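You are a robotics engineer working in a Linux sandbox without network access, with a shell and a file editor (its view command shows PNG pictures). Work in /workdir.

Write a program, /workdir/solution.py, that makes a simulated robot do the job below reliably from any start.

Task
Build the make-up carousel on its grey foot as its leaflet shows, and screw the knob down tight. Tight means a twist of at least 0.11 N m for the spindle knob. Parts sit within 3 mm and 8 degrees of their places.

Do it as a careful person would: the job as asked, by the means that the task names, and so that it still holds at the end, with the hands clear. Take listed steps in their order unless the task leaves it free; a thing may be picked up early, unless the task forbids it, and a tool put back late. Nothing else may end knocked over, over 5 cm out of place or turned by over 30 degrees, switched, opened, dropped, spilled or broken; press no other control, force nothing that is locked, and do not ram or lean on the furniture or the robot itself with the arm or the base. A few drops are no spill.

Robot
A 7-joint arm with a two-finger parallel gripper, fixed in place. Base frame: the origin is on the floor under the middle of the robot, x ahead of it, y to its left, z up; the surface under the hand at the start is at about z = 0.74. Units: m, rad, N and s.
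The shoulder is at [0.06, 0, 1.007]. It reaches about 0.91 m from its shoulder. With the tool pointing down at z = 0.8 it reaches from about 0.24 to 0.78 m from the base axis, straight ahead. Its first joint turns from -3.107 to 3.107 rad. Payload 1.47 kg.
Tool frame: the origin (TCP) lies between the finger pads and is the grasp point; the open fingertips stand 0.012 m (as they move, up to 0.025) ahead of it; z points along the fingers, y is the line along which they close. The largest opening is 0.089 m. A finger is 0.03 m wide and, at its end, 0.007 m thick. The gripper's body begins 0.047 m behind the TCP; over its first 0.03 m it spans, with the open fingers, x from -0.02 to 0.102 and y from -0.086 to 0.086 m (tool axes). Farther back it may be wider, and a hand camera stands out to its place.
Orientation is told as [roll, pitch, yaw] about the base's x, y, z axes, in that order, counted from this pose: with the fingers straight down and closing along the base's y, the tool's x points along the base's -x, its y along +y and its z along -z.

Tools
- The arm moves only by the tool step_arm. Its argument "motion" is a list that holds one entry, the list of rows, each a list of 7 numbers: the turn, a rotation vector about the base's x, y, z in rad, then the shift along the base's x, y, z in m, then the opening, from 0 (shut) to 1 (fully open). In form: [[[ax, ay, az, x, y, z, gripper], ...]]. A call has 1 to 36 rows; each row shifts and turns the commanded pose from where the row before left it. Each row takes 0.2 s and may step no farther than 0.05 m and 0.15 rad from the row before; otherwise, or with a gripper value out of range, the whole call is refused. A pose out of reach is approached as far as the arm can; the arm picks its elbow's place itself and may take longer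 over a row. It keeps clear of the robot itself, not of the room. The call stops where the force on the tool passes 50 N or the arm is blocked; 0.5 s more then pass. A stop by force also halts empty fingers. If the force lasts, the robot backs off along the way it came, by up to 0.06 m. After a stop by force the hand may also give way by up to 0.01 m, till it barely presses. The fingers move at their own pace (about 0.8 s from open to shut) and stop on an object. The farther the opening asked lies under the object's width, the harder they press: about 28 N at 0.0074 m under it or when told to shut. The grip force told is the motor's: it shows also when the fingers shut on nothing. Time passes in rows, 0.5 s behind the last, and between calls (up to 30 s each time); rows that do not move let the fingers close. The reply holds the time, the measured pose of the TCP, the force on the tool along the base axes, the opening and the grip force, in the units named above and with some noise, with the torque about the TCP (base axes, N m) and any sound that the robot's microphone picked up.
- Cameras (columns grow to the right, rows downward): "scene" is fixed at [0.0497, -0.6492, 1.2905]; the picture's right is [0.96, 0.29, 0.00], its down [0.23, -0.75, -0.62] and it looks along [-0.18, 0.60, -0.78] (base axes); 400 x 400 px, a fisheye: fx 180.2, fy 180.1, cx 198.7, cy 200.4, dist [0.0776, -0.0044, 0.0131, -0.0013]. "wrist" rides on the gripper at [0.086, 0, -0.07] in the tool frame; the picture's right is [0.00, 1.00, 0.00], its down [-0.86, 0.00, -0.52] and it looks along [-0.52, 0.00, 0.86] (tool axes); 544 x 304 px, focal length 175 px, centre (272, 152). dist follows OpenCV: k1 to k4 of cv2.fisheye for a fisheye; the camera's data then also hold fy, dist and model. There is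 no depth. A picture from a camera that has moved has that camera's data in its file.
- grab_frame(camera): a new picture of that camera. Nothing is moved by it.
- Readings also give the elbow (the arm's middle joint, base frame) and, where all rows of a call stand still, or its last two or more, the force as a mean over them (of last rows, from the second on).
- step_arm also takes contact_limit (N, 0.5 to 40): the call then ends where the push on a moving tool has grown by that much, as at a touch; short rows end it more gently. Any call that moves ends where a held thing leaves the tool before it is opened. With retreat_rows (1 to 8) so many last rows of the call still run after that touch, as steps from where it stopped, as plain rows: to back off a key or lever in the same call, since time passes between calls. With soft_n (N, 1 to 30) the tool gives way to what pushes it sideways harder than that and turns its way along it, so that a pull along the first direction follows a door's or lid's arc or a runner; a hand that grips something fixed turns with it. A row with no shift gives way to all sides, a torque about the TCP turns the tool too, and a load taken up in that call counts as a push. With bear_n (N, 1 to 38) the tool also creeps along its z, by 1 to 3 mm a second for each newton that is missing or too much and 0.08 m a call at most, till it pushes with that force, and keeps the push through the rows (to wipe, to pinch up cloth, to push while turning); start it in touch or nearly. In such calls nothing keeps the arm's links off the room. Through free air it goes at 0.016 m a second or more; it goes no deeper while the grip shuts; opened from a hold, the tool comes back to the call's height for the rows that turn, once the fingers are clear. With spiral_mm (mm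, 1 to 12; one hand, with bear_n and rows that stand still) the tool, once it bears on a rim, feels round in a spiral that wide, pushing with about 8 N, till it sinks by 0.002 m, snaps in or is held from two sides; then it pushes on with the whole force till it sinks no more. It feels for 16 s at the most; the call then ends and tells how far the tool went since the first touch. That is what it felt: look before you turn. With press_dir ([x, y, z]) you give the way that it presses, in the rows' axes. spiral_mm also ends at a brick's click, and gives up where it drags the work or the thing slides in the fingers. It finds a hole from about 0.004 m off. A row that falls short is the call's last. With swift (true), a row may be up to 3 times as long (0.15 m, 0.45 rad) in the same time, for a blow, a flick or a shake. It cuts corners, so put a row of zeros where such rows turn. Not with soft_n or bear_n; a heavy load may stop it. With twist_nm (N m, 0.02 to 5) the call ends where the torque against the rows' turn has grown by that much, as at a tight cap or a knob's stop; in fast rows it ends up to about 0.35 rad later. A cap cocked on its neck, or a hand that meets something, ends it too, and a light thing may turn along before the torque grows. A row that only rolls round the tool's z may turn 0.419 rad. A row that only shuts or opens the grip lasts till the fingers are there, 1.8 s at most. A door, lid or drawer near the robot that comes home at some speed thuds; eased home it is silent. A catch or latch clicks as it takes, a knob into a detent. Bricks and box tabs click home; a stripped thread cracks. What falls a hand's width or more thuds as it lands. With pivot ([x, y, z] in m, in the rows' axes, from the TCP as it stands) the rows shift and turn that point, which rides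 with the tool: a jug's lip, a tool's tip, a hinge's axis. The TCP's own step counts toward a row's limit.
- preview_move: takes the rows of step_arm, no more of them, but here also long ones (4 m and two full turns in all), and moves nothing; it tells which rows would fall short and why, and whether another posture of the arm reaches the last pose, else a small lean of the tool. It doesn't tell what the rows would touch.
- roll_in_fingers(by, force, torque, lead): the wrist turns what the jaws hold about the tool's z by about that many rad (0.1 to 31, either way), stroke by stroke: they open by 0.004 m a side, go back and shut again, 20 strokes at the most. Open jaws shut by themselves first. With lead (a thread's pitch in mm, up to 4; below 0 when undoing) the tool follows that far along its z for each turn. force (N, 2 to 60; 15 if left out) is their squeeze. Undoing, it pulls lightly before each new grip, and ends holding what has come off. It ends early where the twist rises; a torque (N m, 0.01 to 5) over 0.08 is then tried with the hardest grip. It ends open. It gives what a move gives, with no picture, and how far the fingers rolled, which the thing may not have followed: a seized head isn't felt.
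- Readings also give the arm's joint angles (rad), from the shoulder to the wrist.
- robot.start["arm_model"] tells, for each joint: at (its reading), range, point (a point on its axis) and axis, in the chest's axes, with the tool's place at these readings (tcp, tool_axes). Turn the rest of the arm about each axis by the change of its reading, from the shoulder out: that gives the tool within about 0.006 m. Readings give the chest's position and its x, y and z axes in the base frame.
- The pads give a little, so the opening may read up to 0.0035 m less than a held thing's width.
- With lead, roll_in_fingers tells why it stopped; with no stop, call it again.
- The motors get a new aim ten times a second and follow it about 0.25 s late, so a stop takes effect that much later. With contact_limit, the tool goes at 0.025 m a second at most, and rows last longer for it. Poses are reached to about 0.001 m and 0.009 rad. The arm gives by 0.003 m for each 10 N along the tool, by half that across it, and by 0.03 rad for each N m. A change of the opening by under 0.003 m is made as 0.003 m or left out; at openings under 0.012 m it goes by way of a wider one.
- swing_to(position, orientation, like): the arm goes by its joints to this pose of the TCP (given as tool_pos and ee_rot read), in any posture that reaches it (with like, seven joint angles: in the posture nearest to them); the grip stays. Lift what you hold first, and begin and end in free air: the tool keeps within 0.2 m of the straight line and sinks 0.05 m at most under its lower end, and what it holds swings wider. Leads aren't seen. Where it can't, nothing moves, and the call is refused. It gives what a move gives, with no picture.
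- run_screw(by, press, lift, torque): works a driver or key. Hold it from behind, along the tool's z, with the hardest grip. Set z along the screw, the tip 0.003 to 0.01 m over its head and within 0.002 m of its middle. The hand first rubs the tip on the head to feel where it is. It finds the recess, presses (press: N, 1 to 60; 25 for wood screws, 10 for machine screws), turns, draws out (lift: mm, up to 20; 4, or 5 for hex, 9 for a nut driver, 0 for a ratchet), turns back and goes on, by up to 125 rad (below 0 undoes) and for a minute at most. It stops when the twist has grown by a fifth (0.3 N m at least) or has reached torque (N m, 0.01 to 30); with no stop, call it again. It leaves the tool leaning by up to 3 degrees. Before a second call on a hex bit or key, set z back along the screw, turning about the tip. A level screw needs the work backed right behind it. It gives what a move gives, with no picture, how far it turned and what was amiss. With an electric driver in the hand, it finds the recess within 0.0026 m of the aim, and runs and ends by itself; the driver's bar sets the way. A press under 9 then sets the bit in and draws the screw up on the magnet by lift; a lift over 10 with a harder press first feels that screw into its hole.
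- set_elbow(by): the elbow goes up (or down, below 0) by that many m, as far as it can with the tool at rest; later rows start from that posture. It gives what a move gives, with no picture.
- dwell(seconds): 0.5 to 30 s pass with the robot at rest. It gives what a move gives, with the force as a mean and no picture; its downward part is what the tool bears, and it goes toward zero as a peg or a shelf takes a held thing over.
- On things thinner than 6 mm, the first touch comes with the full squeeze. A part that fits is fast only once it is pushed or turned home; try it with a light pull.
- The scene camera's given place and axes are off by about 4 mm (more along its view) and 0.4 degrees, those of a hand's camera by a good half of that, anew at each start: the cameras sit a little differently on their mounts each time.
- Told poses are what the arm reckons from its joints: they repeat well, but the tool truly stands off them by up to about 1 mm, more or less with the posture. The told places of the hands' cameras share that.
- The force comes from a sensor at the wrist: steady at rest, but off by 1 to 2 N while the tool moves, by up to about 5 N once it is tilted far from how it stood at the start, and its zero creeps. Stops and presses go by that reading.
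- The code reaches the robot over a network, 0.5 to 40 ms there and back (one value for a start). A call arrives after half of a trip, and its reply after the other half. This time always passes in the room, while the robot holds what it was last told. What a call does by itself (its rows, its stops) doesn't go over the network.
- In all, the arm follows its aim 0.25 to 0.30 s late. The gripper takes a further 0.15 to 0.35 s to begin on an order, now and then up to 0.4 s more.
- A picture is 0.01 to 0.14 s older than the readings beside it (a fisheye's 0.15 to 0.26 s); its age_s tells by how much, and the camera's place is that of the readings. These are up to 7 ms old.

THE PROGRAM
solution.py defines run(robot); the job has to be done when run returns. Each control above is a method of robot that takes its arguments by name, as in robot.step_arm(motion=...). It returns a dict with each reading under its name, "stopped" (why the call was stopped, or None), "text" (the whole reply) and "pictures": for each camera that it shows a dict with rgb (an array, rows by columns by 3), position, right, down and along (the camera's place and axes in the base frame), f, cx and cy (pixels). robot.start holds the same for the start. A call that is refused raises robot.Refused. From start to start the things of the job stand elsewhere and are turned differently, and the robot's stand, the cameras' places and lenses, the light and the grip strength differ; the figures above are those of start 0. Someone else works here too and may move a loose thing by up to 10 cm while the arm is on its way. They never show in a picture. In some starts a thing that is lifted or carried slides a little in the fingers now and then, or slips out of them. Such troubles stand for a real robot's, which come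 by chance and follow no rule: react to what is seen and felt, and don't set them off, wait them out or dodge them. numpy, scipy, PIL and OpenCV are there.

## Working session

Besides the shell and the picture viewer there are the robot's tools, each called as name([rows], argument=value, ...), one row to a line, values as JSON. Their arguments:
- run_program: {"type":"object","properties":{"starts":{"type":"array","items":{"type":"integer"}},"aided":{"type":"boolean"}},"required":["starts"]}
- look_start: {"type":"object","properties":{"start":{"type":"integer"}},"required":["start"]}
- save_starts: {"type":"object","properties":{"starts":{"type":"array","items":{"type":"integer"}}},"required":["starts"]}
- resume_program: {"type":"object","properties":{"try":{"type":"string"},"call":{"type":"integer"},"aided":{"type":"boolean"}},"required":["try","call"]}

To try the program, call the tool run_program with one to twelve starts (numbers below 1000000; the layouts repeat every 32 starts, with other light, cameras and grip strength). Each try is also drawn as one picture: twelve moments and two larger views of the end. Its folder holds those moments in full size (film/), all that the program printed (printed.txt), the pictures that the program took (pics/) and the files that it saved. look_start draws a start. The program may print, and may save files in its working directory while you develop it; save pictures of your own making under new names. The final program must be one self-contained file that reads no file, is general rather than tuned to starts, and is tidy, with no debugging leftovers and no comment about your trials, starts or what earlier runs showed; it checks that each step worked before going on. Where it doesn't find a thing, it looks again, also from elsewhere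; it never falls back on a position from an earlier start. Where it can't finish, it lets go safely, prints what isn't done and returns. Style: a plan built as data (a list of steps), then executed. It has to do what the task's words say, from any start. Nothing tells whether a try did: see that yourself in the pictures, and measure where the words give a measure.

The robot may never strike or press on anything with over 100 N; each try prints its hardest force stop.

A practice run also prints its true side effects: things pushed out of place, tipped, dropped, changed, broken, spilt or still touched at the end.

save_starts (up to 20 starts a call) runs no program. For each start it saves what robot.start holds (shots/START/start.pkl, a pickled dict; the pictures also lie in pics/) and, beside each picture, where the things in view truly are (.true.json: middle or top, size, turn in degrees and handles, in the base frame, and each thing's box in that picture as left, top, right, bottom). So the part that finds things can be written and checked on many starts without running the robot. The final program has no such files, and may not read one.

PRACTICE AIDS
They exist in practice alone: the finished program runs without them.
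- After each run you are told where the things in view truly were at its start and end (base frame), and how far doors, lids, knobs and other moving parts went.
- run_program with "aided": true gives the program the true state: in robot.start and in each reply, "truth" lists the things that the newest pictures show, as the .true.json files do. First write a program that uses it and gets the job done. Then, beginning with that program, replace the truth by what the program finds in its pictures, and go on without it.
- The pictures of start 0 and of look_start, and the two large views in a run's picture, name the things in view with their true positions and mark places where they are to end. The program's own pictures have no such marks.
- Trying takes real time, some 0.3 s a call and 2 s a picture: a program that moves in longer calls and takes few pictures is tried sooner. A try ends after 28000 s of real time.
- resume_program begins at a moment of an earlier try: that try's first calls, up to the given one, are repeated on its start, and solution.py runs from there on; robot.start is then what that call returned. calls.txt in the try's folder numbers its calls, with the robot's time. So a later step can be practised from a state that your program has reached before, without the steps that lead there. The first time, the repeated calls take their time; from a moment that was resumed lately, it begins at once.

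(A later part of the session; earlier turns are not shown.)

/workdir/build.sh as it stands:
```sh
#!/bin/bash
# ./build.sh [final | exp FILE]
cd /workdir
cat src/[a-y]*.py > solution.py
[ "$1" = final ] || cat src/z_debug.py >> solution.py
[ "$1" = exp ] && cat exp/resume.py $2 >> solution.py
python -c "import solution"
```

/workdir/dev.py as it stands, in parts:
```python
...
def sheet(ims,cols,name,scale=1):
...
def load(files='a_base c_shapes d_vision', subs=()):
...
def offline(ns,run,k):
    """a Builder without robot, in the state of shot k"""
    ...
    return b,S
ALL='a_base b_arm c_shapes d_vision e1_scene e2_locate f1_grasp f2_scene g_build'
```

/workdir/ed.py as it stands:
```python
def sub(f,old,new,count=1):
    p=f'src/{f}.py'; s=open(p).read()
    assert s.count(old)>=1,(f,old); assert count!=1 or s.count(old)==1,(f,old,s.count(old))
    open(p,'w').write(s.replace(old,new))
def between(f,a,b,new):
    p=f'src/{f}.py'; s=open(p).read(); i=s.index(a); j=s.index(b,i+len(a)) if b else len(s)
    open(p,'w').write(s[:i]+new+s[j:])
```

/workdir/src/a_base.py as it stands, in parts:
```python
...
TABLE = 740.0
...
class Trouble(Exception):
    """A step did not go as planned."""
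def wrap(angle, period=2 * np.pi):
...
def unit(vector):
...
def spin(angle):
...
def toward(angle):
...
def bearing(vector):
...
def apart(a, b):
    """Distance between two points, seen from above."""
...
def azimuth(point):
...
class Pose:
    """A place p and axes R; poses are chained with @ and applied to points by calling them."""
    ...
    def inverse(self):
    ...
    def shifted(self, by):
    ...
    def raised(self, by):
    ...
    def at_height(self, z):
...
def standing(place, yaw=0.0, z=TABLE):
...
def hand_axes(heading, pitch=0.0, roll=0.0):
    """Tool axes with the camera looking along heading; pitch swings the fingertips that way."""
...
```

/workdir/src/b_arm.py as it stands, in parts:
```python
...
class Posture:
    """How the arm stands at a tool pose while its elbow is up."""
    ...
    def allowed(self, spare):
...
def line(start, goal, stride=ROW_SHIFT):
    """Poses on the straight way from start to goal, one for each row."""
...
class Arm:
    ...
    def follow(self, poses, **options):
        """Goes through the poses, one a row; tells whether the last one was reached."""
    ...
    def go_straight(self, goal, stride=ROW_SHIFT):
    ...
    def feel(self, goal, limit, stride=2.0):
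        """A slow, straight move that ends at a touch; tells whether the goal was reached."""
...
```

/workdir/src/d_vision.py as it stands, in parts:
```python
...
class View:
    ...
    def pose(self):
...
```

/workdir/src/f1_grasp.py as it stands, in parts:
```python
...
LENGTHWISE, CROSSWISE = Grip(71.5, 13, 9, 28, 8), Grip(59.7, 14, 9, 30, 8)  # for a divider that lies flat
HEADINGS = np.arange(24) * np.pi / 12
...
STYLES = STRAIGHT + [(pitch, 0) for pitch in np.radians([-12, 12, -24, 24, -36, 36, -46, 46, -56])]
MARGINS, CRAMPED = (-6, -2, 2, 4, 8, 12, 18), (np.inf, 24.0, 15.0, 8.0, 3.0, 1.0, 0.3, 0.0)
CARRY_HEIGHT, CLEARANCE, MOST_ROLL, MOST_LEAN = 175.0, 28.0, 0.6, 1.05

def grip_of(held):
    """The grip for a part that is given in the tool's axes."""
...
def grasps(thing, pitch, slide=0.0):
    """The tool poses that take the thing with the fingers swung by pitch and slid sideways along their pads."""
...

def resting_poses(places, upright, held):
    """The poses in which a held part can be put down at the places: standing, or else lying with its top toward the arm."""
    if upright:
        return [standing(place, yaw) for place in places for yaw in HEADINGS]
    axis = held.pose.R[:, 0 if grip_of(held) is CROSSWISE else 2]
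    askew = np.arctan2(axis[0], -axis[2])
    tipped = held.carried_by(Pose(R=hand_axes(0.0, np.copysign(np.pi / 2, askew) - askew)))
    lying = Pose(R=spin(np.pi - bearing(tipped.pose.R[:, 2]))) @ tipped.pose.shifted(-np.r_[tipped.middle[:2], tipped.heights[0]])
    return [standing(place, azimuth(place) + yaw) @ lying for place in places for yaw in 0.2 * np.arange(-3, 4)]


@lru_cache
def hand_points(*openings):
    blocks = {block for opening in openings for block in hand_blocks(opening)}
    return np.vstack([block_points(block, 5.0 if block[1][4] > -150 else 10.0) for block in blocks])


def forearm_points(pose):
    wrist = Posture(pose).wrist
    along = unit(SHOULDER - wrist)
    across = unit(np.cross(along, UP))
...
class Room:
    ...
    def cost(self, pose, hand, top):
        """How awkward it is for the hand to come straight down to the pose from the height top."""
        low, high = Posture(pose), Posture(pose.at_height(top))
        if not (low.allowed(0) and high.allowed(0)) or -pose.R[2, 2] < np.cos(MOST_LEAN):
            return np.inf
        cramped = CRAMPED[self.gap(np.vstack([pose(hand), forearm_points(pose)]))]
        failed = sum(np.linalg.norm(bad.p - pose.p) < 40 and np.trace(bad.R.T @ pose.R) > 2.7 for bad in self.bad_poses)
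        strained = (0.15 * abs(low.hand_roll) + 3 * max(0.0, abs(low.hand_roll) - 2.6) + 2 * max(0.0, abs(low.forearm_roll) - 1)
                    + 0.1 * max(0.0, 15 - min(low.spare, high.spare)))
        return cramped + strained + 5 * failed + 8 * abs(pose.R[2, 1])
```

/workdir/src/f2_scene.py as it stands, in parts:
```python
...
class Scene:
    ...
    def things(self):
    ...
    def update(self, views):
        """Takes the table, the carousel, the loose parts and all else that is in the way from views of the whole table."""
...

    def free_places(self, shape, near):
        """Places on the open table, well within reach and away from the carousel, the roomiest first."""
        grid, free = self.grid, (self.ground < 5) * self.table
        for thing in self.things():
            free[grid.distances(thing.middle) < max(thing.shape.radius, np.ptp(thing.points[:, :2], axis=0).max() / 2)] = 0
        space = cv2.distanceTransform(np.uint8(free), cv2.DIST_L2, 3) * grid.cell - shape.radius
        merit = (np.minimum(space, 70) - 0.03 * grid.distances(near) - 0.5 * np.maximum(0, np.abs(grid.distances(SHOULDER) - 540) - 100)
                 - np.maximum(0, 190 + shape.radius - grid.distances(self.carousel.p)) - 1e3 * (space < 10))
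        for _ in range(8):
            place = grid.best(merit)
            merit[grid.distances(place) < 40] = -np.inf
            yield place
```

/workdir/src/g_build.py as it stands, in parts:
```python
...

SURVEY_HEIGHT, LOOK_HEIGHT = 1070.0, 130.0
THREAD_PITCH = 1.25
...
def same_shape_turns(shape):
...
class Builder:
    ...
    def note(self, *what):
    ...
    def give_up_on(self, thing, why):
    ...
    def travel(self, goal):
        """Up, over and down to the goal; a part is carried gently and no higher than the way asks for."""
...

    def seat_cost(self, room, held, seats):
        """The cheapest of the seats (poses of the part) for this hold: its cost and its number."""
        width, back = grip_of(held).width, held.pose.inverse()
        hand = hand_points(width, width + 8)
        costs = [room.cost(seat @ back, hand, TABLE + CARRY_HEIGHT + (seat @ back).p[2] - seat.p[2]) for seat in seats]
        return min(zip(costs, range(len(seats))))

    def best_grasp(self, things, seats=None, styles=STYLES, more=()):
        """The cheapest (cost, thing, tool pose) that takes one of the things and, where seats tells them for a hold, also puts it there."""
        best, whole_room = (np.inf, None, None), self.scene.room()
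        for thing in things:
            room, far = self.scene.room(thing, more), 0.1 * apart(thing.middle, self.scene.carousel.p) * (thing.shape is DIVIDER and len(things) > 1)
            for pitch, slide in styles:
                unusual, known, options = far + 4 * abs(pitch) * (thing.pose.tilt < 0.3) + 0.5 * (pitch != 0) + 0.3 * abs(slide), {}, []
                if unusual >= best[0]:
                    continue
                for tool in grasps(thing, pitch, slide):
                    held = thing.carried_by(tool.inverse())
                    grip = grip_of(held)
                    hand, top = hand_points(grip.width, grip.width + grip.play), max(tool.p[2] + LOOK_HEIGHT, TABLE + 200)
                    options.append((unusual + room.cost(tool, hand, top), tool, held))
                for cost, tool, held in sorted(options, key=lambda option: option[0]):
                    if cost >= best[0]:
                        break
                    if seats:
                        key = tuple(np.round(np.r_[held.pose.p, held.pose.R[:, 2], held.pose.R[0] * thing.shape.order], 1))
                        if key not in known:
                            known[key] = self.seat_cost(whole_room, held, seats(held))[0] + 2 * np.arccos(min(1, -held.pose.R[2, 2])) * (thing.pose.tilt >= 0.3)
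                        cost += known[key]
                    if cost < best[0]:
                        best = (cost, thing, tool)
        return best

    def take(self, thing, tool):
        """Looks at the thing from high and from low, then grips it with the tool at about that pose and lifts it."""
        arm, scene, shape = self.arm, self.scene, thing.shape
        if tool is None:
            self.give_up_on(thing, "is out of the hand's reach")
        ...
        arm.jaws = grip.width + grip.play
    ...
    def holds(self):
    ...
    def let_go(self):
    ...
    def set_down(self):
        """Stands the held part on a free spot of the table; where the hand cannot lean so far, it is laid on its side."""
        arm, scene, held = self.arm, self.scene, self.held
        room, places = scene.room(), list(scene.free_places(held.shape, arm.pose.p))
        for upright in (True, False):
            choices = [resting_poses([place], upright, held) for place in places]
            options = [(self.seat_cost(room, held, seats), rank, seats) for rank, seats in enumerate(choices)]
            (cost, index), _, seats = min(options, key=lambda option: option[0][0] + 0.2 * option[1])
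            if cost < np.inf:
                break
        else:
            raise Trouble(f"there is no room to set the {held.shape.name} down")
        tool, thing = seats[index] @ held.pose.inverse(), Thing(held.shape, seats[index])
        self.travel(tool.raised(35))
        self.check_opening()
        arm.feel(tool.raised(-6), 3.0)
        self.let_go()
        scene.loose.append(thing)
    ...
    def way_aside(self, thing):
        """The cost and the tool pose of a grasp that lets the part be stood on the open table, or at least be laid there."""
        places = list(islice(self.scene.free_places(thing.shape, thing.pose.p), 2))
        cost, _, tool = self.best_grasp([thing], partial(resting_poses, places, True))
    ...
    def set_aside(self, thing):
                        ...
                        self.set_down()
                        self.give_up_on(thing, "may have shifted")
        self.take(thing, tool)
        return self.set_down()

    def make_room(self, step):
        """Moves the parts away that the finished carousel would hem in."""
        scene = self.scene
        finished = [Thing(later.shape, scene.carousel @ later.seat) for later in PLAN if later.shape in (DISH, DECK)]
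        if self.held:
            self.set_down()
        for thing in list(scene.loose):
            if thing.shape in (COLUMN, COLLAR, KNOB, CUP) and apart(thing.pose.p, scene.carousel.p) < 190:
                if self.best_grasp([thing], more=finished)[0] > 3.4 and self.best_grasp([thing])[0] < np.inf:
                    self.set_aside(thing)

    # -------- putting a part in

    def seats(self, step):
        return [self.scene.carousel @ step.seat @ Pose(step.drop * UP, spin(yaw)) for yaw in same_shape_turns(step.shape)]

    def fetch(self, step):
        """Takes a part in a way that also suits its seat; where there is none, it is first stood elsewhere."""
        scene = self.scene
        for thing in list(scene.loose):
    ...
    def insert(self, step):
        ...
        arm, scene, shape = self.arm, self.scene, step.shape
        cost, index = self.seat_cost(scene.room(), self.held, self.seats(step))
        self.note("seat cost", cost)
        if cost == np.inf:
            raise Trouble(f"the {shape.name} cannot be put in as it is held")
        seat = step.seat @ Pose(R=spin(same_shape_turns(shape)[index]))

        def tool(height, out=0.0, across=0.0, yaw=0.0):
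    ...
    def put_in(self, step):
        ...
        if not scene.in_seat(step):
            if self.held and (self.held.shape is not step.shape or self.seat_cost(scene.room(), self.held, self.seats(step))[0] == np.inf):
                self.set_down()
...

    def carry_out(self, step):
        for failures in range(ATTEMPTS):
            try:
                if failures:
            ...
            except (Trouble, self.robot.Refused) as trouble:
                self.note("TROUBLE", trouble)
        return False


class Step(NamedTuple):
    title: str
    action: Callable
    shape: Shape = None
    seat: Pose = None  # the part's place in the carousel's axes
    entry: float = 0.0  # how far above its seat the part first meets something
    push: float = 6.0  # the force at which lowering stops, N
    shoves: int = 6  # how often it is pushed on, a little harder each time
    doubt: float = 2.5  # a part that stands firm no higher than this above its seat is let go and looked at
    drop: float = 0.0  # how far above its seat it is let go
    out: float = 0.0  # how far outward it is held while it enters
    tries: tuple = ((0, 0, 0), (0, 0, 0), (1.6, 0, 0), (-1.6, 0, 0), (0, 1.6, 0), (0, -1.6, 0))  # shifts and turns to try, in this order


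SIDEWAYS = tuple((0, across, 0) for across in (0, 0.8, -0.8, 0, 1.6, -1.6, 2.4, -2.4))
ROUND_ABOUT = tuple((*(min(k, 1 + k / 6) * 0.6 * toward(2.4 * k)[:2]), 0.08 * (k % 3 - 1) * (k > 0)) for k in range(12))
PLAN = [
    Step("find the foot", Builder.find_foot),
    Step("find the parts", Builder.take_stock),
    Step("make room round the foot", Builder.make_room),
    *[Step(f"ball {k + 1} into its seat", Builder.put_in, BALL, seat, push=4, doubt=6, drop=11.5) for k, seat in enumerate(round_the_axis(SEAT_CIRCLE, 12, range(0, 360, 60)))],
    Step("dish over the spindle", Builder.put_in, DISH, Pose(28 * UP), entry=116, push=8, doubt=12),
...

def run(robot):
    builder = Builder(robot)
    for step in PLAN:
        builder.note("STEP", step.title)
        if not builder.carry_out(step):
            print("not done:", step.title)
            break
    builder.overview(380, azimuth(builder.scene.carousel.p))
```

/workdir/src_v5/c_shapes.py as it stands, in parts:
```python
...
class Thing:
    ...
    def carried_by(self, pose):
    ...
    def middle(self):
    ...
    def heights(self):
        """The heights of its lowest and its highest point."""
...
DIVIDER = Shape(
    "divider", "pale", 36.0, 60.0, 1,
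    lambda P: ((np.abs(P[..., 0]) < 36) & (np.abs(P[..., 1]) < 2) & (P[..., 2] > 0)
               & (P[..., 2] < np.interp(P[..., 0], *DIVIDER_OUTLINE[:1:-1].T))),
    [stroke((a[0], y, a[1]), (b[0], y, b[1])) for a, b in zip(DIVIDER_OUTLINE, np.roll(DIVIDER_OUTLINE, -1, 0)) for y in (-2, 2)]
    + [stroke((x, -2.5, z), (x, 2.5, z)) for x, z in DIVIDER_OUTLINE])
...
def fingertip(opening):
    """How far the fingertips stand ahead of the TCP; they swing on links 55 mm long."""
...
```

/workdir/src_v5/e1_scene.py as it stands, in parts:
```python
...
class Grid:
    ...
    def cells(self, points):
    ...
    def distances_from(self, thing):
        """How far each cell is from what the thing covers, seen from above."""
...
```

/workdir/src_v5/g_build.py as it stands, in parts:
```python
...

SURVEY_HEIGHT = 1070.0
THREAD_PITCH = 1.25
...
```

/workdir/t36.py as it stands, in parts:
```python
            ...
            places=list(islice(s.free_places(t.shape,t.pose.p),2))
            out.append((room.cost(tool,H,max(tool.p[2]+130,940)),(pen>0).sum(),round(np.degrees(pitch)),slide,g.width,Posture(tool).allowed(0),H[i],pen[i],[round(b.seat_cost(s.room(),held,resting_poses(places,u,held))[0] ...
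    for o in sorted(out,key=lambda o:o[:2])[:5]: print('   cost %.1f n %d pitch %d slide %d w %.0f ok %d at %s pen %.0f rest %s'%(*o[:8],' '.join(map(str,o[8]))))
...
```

```bash
cd /workdir && cat > t38.py <<'EOF'
import dev,numpy as np,cv2,sys,time
ns=dev.load(dev.ALL); globals().update({k:v for k,v in ns.items() if not k.startswith('__')})
np.set_printoptions(suppress=True,precision=0,linewidth=200)
ims=[]
for a in sys.argv[1:]:
    run,k=a.split(':'); b,S=dev.offline(ns,run,int(k)); s=b.scene; t=([x for x in s.loose if x.pose.tilt>0.02] or s.loose)[-1]
    room=s.room(t); whole=s.room(); print(a,t.shape.name,t.middle,'tilt %.0f'%np.degrees(t.pose.tilt),'top toward %.0f az %.0f'%(np.degrees(bearing(t.pose.R[:,2])),np.degrees(azimuth(t.middle))),'way %.1f'%b.way_aside(t)[0])
    places=list(islice(s.free_places(t.shape,t.pose.p),2)); print(places)
    for pitch,slide in STYLES:
        for tool in grasps(t,pitch,slide):
            held=t.carried_by(tool.inverse()); g=grip_of(held); H=hand_points(g.width,g.width+g.play); P=tool(H)
            lean=np.arccos(-held.pose.R[2,2])
            if lean>1.2: continue
            pen=room.widened[0][room.grid.cells(P)]-(P[:,2]-TABLE); i=pen.argmax(); po=Posture(tool)
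            seats=resting_poses(places,True,held); tools=[x@held.pose.inverse() for x in seats]
            print('  pitch %d w %d cost %.1f spare %.0f fr %.1f hr %.1f pen %.0f at %s| lean %.2f low %.0f allowed %d rest %.1f'%(np.degrees(pitch),g.width,room.cost(tool,H,max(tool.p[2]+130,940)),po.spare,po.forearm_roll,po.hand_roll,pen[i],H[i],lean,tools[0](H)[:,2].min()-TABLE,sum(Posture(x).allowed(0) for x in tools),b.seat_cost(whole,held,seats)[0]))
    c=room.grid.cells(t.middle); R=150; m=np.maximum(room.widened[2][c[0]-R:c[0]+R,c[1]-R:c[1]+R],0); im=cv2.applyColorMap(np.uint8(np.clip(np.sqrt(m)*20,0,255)),cv2.COLORMAP_JET)
    r,cc=room.grid.cells(t.points); im[r-c[0]+R,cc-c[1]+R]=255; ims.append(cv2.resize(im[::-1],(400,400),interpolation=0))
dev.sheet(ims,4,'v/a.png')
EOF
python t38.py 041_start6:288 041_start9:207 041_start1:253 041_start9:344
```

```text
041_start6:288 divider [694. -81. 742.] tilt 90 top toward 173 az -7 way 2.9
[array([232., 406.]), array([664.,  26.])]
  pitch -24 w 71 cost 0.0 spare 161 fr 0.0 hr -0.0 pen -1 at [-15.  43.  18.]| lean 1.15 low -46 allowed 22 rest inf
  pitch 24 w 71 cost inf spare 161 fr 0.0 hr 3.1 pen 7 at [102.  22. -62.]| lean 1.15 low 2 allowed 22 rest inf
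  pitch -36 w 71 cost inf spare 196 fr 3.1 hr -3.1 pen -1 at [-15.  43.  18.]| lean 0.94 low -19 allowed 27 rest inf
  pitch 36 w 71 cost inf spare 196 fr 3.1 hr 0.0 pen 31 at [102.  22. -62.]| lean 0.94 low 4 allowed 25 rest 0.5
  pitch -46 w 71 cost inf spare 126 fr -3.1 hr 3.1 pen -1 at [-15.  43.  18.]| lean 0.77 low 5 allowed 30 rest 0.0
  pitch 46 w 71 cost inf spare 126 fr -3.1 hr -0.0 pen 52 at [102.  22. -62.]| lean 0.77 low 7 allowed 28 rest 0.4
  pitch -56 w 71 cost inf spare 165 fr 3.1 hr -3.1 pen 24 at [-58. -22. -83.]| lean 0.59 low 11 allowed 34 rest 0.0
041_start9:207 divider [ 32. 384. 742.] tilt 90 top toward -86 az 94 way 3.2
[array([-36., 450.]), array([452., 458.])]
  pitch -24 w 71 cost inf spare 122 fr 3.1 hr -3.1 pen -1 at [-15.  43.  18.]| lean 1.15 low -47 allowed 22 rest inf
  pitch 24 w 71 cost inf spare 122 fr 3.1 hr 0.0 pen -1 at [ 15. -43.  18.]| lean 1.15 low 2 allowed 22 rest inf
  pitch -36 w 71 cost inf spare 204 fr 3.1 hr -3.1 pen -1 at [-15.  43.  18.]| lean 0.94 low -19 allowed 28 rest inf
  pitch 36 w 71 cost inf spare 204 fr 3.1 hr 0.0 pen -1 at [ 15. -43.  18.]| lean 0.94 low 4 allowed 26 rest 0.4
  pitch -46 w 71 cost inf spare 159 fr 3.1 hr -3.1 pen -1 at [-15.  43.  18.]| lean 0.77 low 4 allowed 30 rest 0.1
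  pitch 46 w 71 cost inf spare 159 fr 3.1 hr 0.0 pen 6 at [102. -22. -62.]| lean 0.77 low 7 allowed 27 rest 0.3
  pitch -56 w 71 cost inf spare 118 fr -3.1 hr -3.1 pen -1 at [-15.  43.  18.]| lean 0.59 low 11 allowed 34 rest 0.0
041_start1:253 divider [ 537. -245.  752.] tilt 109 top toward 90 az -27 way inf
[array([ 434., -494.]), array([ 416., -532.])]
  pitch -46 w 71 cost inf spare 203 fr -1.3 hr 2.4 pen 94 at [-58. -17. -92.]| lean 1.10 low -38 allowed 16 rest inf
  pitch 46 w 71 cost inf spare 203 fr -1.3 hr -0.8 pen 143 at [ 98.  22. -62.]| lean 1.10 low 4 allowed 16 rest inf
  pitch -56 w 71 cost inf spare 198 fr -1.4 hr 2.5 pen 113 at [-58. -22. -92.]| lean 0.92 low -17 allowed 18 rest inf
041_start9:344 knob [152. 392. 754.] tilt 179 top toward 14 az 77 way inf
[array([ 24., 514.]), array([ 28., 554.])]
  pitch 0 w 29 cost 1.1 spare 225 fr -0.0 hr 2.7 pen -1 at [-15.  22.  25.]| lean nan low -289 allowed 0 rest inf
  pitch 0 w 29 cost 0.5 spare 225 fr -0.0 hr -0.5 pen -1 at [ 15. -22.  25.]| lean nan low -289 allowed 0 rest inf
  pitch 0 w 29 cost 1.8 spare 233 fr -0.0 hr 2.7 pen -1 at [-15.  22.  25.]| lean nan low -289 allowed 0 rest inf
  pitch 0 w 29 cost 0.5 spare 217 fr -0.0 hr -0.5 pen -1 at [ 15. -22.  25.]| lean nan low -289 allowed 0 rest inf
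  pitch 0 w 29 cost 0.7 spare 217 fr -0.0 hr 2.7 pen -1 at [-15.  22.  25.]| lean nan low -289 allowed 0 rest inf
  pitch 0 w 29 cost 1.2 spare 233 fr -0.0 hr -0.4 pen -1 at [ 15. -22.  25.]| lean nan low -289 allowed 0 rest infsol:1550: RuntimeWarning: invalid value encountered in arccos
/workdir/t38.py:12: RuntimeWarning: invalid value encountered in arccos
  lean=np.arccos(-held.pose.R[2,2])
```

```bash
cd /workdir && cp -r src src_v6 && cat > e.py <<'EOF'
from ed import *
between('f1_grasp','def resting_poses','@lru_cache','''def resting_poses(places, upright, held):
    """The poses in which a held part can be put down at the places, standing or else lying."""
    rest = Pose()
    if not upright:
        axis = held.pose.R[:, 0 if grip_of(held) is CROSSWISE else 2]
        askew = np.arctan2(axis[0], -axis[2])
        tipped = held.carried_by(Pose(R=hand_axes(0.0, np.copysign(np.pi / 2, askew) - askew)))
        rest = tipped.pose.shifted(-np.r_[tipped.middle[:2], tipped.heights[0]])
    return [standing(place, yaw) @ rest for place in places for yaw in HEADINGS]


def fingertips_on(point):
    """The tool poses in which the shut fingers touch the point from above."""
    for heading in HEADINGS:
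        for pitch, roll in ((0, 0), (0.2, 0), (0.4, 0), (-0.2, 0), (0, 0.3), (0, -0.3)):
            R = hand_axes(heading, pitch, roll)
            yield Pose(point - R @ [-15 * np.sign(R[2, 0].round(3)), -7 * np.sign(R[2, 1].round(3)), fingertip(0.0)], R)


''')
sub('f1_grasp','''        return cramped + strained + 5 * failed + 8 * abs(pose.R[2, 1])
''','''        return cramped + strained + 5 * failed + 8 * abs(pose.R[2, 1])

    def grasp_cost(self, tool, grip):
        return self.cost(tool, hand_points(grip.width, grip.width + grip.play), max(tool.p[2] + LOOK_HEIGHT, TABLE + 200))

    def seat_costs(self, held, seats):
        """How awkward it is to bring a held part down to each of the seats, which are poses of the part."""
        width, back = grip_of(held).width, held.pose.inverse()
        hand = hand_points(width, width + 8)
        return np.array([self.cost(seat @ back, hand, TABLE + CARRY_HEIGHT + (seat @ back).p[2] - seat.p[2]) for seat in seats])

    def righting_cost(self, lying):
        """How awkward it is to take a lying part with the hand leaning toward its top, so that it can then be stood up."""
        tools = [tool for pitch in (-0.8, 0.8) for tool in grasps(lying, pitch) if tool.R[:, 2] @ lying.pose.R[:, 2] < -0.6]
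        return min([50.0] + [self.grasp_cost(tool, grip_of(lying.carried_by(tool.inverse()))) for tool in tools])
''')
sub('f1_grasp','CARRY_HEIGHT, CLEARANCE, MOST_ROLL, MOST_LEAN = 175.0, 28.0, 0.6, 1.05','CARRY_HEIGHT, LOOK_HEIGHT, CLEARANCE, MOST_ROLL, MOST_LEAN = 175.0, 130.0, 28.0, 0.6, 1.05')
sub('g_build','SURVEY_HEIGHT, LOOK_HEIGHT = 1070.0, 130.0','SURVEY_HEIGHT = 1070.0')
between('g_build','    def seat_cost(','    def take(','''    def best_grasp(self, things, seats=None, styles=STYLES, more=()):
        """The cheapest (cost, thing, tool pose) that takes one of the things and, where seats tells them for a hold, also puts it there."""
        best, whole_room = (np.inf, None, None), self.scene.room()
        for thing in things:
            room, far = self.scene.room(thing, more), 0.1 * apart(thing.middle, self.scene.carousel.p) * (thing.shape is DIVIDER and len(things) > 1)
            for pitch, slide in styles:
                unusual, known, options = far + 4 * abs(pitch) * (thing.pose.tilt < 0.3) + 0.5 * (pitch != 0) + 0.3 * abs(slide), {}, []
                if unusual >= best[0]:
                    continue
                for tool in grasps(thing, pitch, slide):
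                    held = thing.carried_by(tool.inverse())
                    options.append((unusual + room.grasp_cost(tool, grip_of(held)), tool, held))
                for cost, tool, held in sorted(options, key=lambda option: option[0]):
                    if cost >= best[0]:
                        break
                    if seats:
                        key = tuple(np.round(np.r_[held.pose.p, held.pose.R[:, 2], held.pose.R[0] * thing.shape.order], 1))
                        if key not in known:
                            known[key] = whole_room.seat_costs(held, seats(held)).min() + 2 * (np.pi - held.pose.tilt) * (thing.pose.tilt >= 0.3)
                        cost += known[key]
                    if cost < best[0]:
                        best = (cost, thing, tool)
        return best

''')
between('g_build','        room, places = scene.room(), list(scene.free_places','        self.travel(tool.raised(35))','''        room, places = scene.room(), list(scene.free_places(held.shape, arm.pose.p))
        for upright in (True, False):
            seats = resting_poses(places, upright, held)
            costs = room.seat_costs(held, seats) + np.linspace(0, 1.5, len(seats))
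            if costs.min() < np.inf:
                break
        else:
            raise Trouble(f"there is no room to set the {held.shape.name} down")
        if not upright:
            costs += [room.righting_cost(Thing(held.shape, seat)) if cost < np.inf else 0.0 for seat, cost in zip(seats, costs)]
        thing = Thing(held.shape, seats[costs.argmin()])
        tool = thing.pose @ held.pose.inverse()
''')
sub('g_build','places = list(islice(self.scene.free_places(thing.shape, thing.pose.p), 2))','places = list(self.scene.free_places(thing.shape, thing.pose.p))[::3]')
sub('g_build','''                        self.give_up_on(thing, "may have shifted")
        self.take(thing, tool)
        return self.set_down()
''','''                        self.give_up_on(thing, "may have shifted")
            if tool is None:
                self.draw_out(thing)
        self.take(thing, tool)
        return self.set_down()

    def draw_out(self, thing):
        """Drags a part that cannot be gripped toward the open table, under the shut fingertips."""
        arm, room, shift = self.arm, self.scene.room(thing), self.scene.way_out(thing)
        top = np.r_[thing.middle[:2], thing.heights[1]]
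        options = [(sum(room.cost(pose, hand_points(0.0), TABLE + 200) for pose in (tool, tool.shifted(shift))) + 5 * share + 4 * (np.pi - tool.tilt), tool)
                   for share in (0, 0.6) for tool in fingertips_on(top + share * min(thing.shape.radius, 15) * unit(shift))]
        cost, tool = min(options, key=lambda option: option[0])
        self.note("draw", cost, shift)
        if cost < np.inf:
            arm.jaws = 0.0
            self.scene.bad_poses.append(tool)
            self.travel(tool.raised(20))
            arm.feel(tool.raised(-10), 3.0)
            arm.follow(line(arm.aim, arm.aim.shifted(shift), 2.0), bear_n=4.0)
            arm.aim = arm.pose
            arm.go_straight(arm.aim.raised(30), 10.0)
''')
sub('g_build','''        cost, index = self.seat_cost(scene.room(), self.held, self.seats(step))
        self.note("seat cost", cost)
        if cost == np.inf:
            raise Trouble(f"the {shape.name} cannot be put in as it is held")
        seat = step.seat @ Pose(R=spin(same_shape_turns(shape)[index]))
''','''        costs = scene.room().seat_costs(self.held, self.seats(step))
        self.note("seat cost", costs.min())
        if costs.min() == np.inf:
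            raise Trouble(f"the {shape.name} cannot be put in as it is held")
        seat = step.seat @ Pose(R=spin(same_shape_turns(shape)[costs.argmin()]))
''')
sub('g_build','self.seat_cost(scene.room(), self.held, self.seats(step))[0] == np.inf','scene.room().seat_costs(self.held, self.seats(step)).min() == np.inf')
between('f2_scene','    def free_places(','        merit = (np.minimum','''    def open_space(self, but=None):
        """For each cell, how far it is from all that stands on the table and from the table's edge."""
        free = (self.ground < 5) * self.table
        for thing in self.things():
            if thing is not but:
                free[self.grid.distances_from(thing) == 0] = 0
        return cv2.distanceTransform(np.uint8(free), cv2.DIST_L2, 3) * self.grid.cell

    def way_out(self, thing):
        """The short shift along the table that gives the thing the most room."""
        space, points = np.minimum(self.open_space(thing), 40), thing.points
        return max((35 * toward(heading) for heading in HEADINGS),
                   key=lambda shift: sum(np.sqrt(space[self.grid.cells(points + share * shift)]).mean() for share in (0.25, 0.5, 1)))

    def free_places(self, shape, near):
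        """Places on the open table, well within reach and away from the carousel, the roomiest first."""
        grid, space = self.grid, self.open_space() - shape.radius
''')
sub('g_build','''                self.note("TROUBLE", trouble)
        return False
''','''                self.note("TROUBLE", trouble)
                reason = trouble
        print(f"gave up, as {reason}")
        return False

    def retire(self):
        """Puts down what the hand still holds and takes the hand well away from the work."""
        arm = self.arm
        arm.aim = arm.pose
        with suppress(Trouble, self.robot.Refused):
            if self.held and self.holds():
                self.set_down()
        with suppress(Trouble, self.robot.Refused):
            if self.held and self.holds():
                arm.feel(arm.aim.at_height(TABLE), 3.0, 4.0)
                self.let_go()
        with suppress(self.robot.Refused):
            arm.follow(line(arm.aim, arm.aim.at_height(max(arm.aim.p[2], SURVEY_HEIGHT))))
''')
between('g_build','def run(robot):',None,'''def run(robot):
    builder, steps = Builder(robot), list(PLAN)
    while steps and builder.carry_out(steps[0]):
        steps.pop(0)
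    builder.retire()
    for step in steps:
        print("not done:", step.title)
''')
sub('g_build','''    def carry_out(self, step):
''','''    def carry_out(self, step):
        self.note("STEP", step.title)
''')
EOF
python e.py && ./build.sh && grep -n "seat_cost(" -r src exp/drop4.py; sed -i 's/b.seat_cost(s.room(),held,resting_poses(places,u,held))\[0\]/s.room().seat_costs(held,resting_poses(places,u,held)).min()/' t36.py; cat > t39.py <<'EOF'
import dev,numpy as np,cv2,sys,time
ns=dev.load(dev.ALL); globals().update({k:v for k,v in ns.items() if not k.startswith('__')})
np.set_printoptions(suppress=True,precision=0,linewidth=200)
for a in sys.argv[1:]:
    run,k=a.split(':'); b,S=dev.offline(ns,run,int(k)); s=b.scene; t=([x for x in s.loose if x.pose.tilt>0.02] or s.loose)[-1]
    t0=time.time(); cost,tool=b.way_aside(t)
    print(a,t.shape.name,t.middle,'tilt %.0f'%np.degrees(t.pose.tilt),'way %.1f'%cost,'%.0fs'%(time.time()-t0),end=' ')
    if tool is not None:
        held=t.carried_by(tool.inverse()); s.loose.remove(t); room=s.room(); places=list(s.free_places(t.shape,tool.p))
        for up in (1,0):
            seats=resting_poses(places,up,held); c=room.seat_costs(held,seats)
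            if c.min()<np.inf: break
        if not up: c+=[room.righting_cost(Thing(held.shape,x)) if q<np.inf else 0 for x,q in zip(seats,c)]
        t=Thing(t.shape,seats[c.argmin()]); print('up',up,'%.1f'%c.min(),t.middle,'top %.0f'%np.degrees(wrap(bearing(t.pose.R[:,2])-azimuth(t.middle))),end=' ')
        if not up:
            s.loose.append(t); cost,tool=b.way_aside(t); print('next %.1f'%cost,'lean %.0f'%(180-np.degrees(t.carried_by(tool.inverse()).pose.tilt)),end='')
    else:
        room,shift=s.room(t),s.way_out(t); top=np.r_[t.middle[:2],t.heights[1]]
        o=[(sum(room.cost(p,hand_points(0.0),TABLE+200) for p in (tool,tool.shifted(shift)))+5*share+4*(np.pi-tool.tilt),share,tool.R[2]*100) for share in (0,0.6) for tool in fingertips_on(top+share*min(t.shape.radius,15)*unit(shift))]
        print('drag',shift,min(o,key=lambda x:x[0]),end='')
    print()
EOF
python t39.py 041_start6:288 041_start9:207 041_start1:253 041_start9:344 041_start1:475 041_start6:462 041_start22:154 041_start6:195
```

```text
041_start6:288 divider [694. -81. 742.] tilt 90 way 3.1 2s up 0 0.6 [ 742. -148.  742.] top -108 next 2.2 lean 34
041_start9:207 divider [ 32. 384. 742.] tilt 90 way 3.2 3s up 0 0.6 [ 32. 424. 742.] top -94 next 3.5 lean 44
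041_start1:253 divider [ 537. -245.  752.] tilt 109 way inf 1s drag [35.  0.  0.] (np.float64(1.947399923932227), 0, array([   0.,    0., -100.]))
041_start9:344 knob [152. 392. 754.] tilt 179 way inf 2s drag [-25.  25.   0.] (np.float64(0.89414232354887), 0, array([   0.,    0., -100.]))
041_start1:475 cup [ 451. -161.  759.] tilt 90 way inf 0s drag [-34.  -9.   0.] (np.float64(5.899907762582625), 0.6, array([-39.,   0., -92.]))
041_start6:462 collar [523. 253. 745.] tilt 0 way inf 1s drag [ 25. -25.   0.] (np.float64(inf), 0, array([   0.,    0., -100.]))
041_start22:154 column [472. 398. 760.] tilt 90 way inf 0s drag [18. 30.  0.] (np.float64(0.3758597770334282), 0, array([   0.,    0., -100.]))
041_start6:195 divider [694. -79. 742.] tilt 90 way 3.1 2s up 0 0.6 [ 742. -148.  742.] top -108 next 2.2 lean 34
```

```bash
cd /workdir && cat > t38.py <<'EOF'
import dev,numpy as np,cv2,sys,time
ns=dev.load(dev.ALL); globals().update({k:v for k,v in ns.items() if not k.startswith('__')})
np.set_printoptions(suppress=True,precision=0,linewidth=200)
for a in sys.argv[1:]:
    run,k=a.split(':'); b,S=dev.offline(ns,run,int(k)); s=b.scene; t=([x for x in s.loose if x.pose.tilt>0.02] or s.loose)[-1]
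    room=s.room(t); whole=s.room(); print(a,t.shape.name,t.middle,'tilt %.0f'%np.degrees(t.pose.tilt),(t.pose.R*100).round().tolist())
    places=list(s.free_places(t.shape,t.pose.p))[::3]
    for pitch,slide in STYLES:
        o=[(room.grasp_cost(tool,grip_of(t.carried_by(tool.inverse()))),tool) for tool in grasps(t,pitch,slide)]
        if not o or slide: continue
        c,tool=min(o,key=lambda x:x[0])
        held=t.carried_by(tool.inverse()); g=grip_of(held); H=hand_points(g.width,g.width+8)
        seats=resting_poses(places,False,held); tools=[x@held.pose.inverse() for x in seats]; P=tools[0](H); i=P[:,2].argmin()
        print('  pitch %d w %d cost %.1f | lean %.2f low %.1f at %s allowed %d rest %.1f'%(np.degrees(pitch),g.width,c,np.pi-tools[0].tilt,P[i,2]-TABLE,H[i],sum(Posture(x).allowed(0) for x in tools),whole.seat_costs(held,seats).min()))
EOF
python t38.py 041_start1:253 041_start9:344
```

```text
041_start1:253 divider [ 537. -245.  752.] tilt 109 [[-100.0, 1.0, 0.0], [1.0, 32.0, 95.0], [1.0, 95.0, -32.0]]
  pitch 0 w 71 cost 15.3 | lean 0.33 low -10.4 at [15. 43. 18.] allowed 61 rest inf
  pitch -12 w 71 cost 15.3 | lean 0.12 low -4.7 at [15. 43. 18.] allowed 68 rest inf
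  pitch 12 w 71 cost 15.2 | lean 0.54 low -10.0 at [15. 43. 18.] allowed 43 rest inf
  pitch -24 w 71 cost 3.4 | lean 0.75 low -7.9 at [-15. -43.  18.] allowed 32 rest inf
  pitch 24 w 71 cost 3.2 | lean 0.75 low -8.4 at [102.  22. -62.] allowed 32 rest inf
  pitch -36 w 71 cost 3.5 | lean 0.96 low -6.4 at [-15. -43.  18.] allowed 26 rest inf
  pitch 36 w 71 cost 3.2 | lean 0.96 low -31.5 at [102.  22. -62.] allowed 26 rest inf
  pitch -46 w 71 cost 3.5 | lean 1.13 low -5.5 at [-15. -43.  18.] allowed 20 rest inf
  pitch 46 w 71 cost inf | lean 1.13 low -51.5 at [110.  22. -76.] allowed 20 rest inf
  pitch -56 w 71 cost 3.5 | lean 1.31 low -21.0 at [-58. -22. -78.] allowed 18 rest inf
041_start9:344 knob [152. 392. 754.] tilt 179 [[85.0, 52.0, 1.0], [52.0, -85.0, 0.0], [1.0, 0.0, -100.0]]
  pitch 0 w 29 cost 0.5 | lean 1.57 low -43.3 at [-58. -22. -78.] allowed 20 rest inf
  pitch -12 w 29 cost 0.5 | lean 1.36 low -73.0 at [110. -22. -76.] allowed 27 rest inf
  pitch 12 w 29 cost 0.2 | lean 1.37 low -23.1 at [-58.  22. -78.] allowed 27 rest inf
  pitch -24 w 29 cost 0.4 | lean 1.16 low -53.2 at [110. -22. -76.] allowed 29 rest inf
  pitch 24 w 29 cost 0.7 | lean 1.16 low -5.7 at [-15.  22.  25.] allowed 29 rest inf
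  pitch -36 w 29 cost 0.4 | lean 0.96 low -28.2 at [102. -22. -62.] allowed 35 rest inf
  pitch 36 w 29 cost 2.3 | lean 0.96 low -7.2 at [-15.  22.  25.] allowed 35 rest inf
  pitch -46 w 29 cost 0.9 | lean 0.78 low -6.5 at [ 15. -22.  25.] allowed 47 rest inf
  pitch 46 w 29 cost inf | lean 0.75 low -6.2 at [-15.  22.  25.] allowed 46 rest inf
  pitch -56 w 29 cost 3.0 | lean 0.61 low -5.6 at [ 15. -22.  25.] allowed 54 rest inf
```

```bash
cd /workdir && cat > e.py <<'EOF'
from ed import *
sub('f1_grasp','''tipped.heights[0]])
    return [standing(place, yaw) @ rest''','''tipped.heights[0]])
        hand = (rest @ held.pose.inverse())(hand_points(grip_of(held).width))
        rest = rest.raised(np.clip(1.0 - hand[:, 2].min(), 0, 10))  # the fingertips may reach the table before the part does
    return [standing(place, yaw) @ rest''')
EOF
python e.py && ./build.sh && python t39.py 041_start1:253 041_start9:344; cat exp/drop4.py; cat summ.py
```

```text
041_start1:253 divider [ 537. -245.  752.] tilt 109 way 8.9 1s up 0 1.0 [ 416. -494.  751.] top -81 next 2.9 lean 44
041_start9:344 knob [152. 392. 754.] tilt 179 way 6.1 2s up 0 0.4 [622. 342. 762.] top -91 next 2.2 lean 44
def _run(robot):
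    b = Builder(robot); s, arm = b.scene, b.arm
    rng = np.random.default_rng(int(1e4 * abs(robot.start["tool_pos"][1] + robot.start["tool_pos"][0])) + SEED)
    follow, left = arm.follow, [None]
    def dropping(poses, **options):
        if left[0] is None or not b.held or options or np.linalg.norm(poses[-1].p - arm.aim.p) < 1: return follow(poses, **options)
        n, left[0] = left[0], left[0] - len(poses)
        if left[0] > 0: return follow(poses)
        left[0] = None; poses = (poses + poses[-1:] * 3)[:n + 3]; rows = arm.rows(poses)
        for row in rows[0][n:]: row[-1] = min(1, (grip_of(b.held).width + 12) / FULL_OPENING)
        robot.step_arm(motion=rows); arm.aim = poses[-1]; arm.rest(); arm.aim = arm.pose
        b.note("STEP", "  dropped at", arm.pose.p.round(), "from axis", round(apart(arm.pose.p, s.carousel.p)))
        arm.reply["stopped"] = "forced drop"
        return False
    arm.follow = dropping
    for step in PLAN:
        b.note("STEP", step.title)
        left[0] = int(rng.uniform(3, 30)) if step.action is Builder.put_in and rng.random() < CHANCE[step.shape] else None
        if not b.carry_out(step):
            b.note("STEP", "  FAILED"); print("not done:", step.title)
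            if step.shape not in (BALL, DIVIDER, CUP, COLLAR): break
            KIT[step.shape] -= s.missing(step.shape); s.lost = None
    b.overview(380, azimuth(s.carousel.p))
SEED = 0
ATTEMPTS = 6
CHANCE = {BALL: 0.3, DISH: 0.4, COLUMN: 0.6, DIVIDER: 0.7, DECK: 0.4, COLLAR: 0.6, KNOB: 0.6, CUP: 0.5}
import sys,glob,re
for f in sorted(glob.glob(f'runs/{sys.argv[1]}*/log.txt'),key=lambda f:int(f.split('start')[1].split('/')[0])):
    L=open(f).read().splitlines(); print('==',f[5:-8]); step=''; low=[]
    for l in L:
        if ' STEP ' in l: step=' '.join(l.split('STEP')[1].split()[:2]); low=[]
        if ' lowered ' in l:
            low.append(l.split()[-1])
            if len(low)>1: print('  ',step,'| retry',low[-2:])
        if "SEATED" in l or ' stray ' in l or ' set down ' in l or "SOUND" in l or 'TROUBLE' in l or 'LOST' in l or 'LIES' in l or (' surveyed ' in l and 'missing {} moved []' not in l) or l.startswith(('<run','Type','Value','Index','Attr','Key','Name')): print('  ',step,'|',re.sub(r' r\[.*?\]','',l)[:170])
    print('   last:',step,L[-2][:20],L[-1])
```

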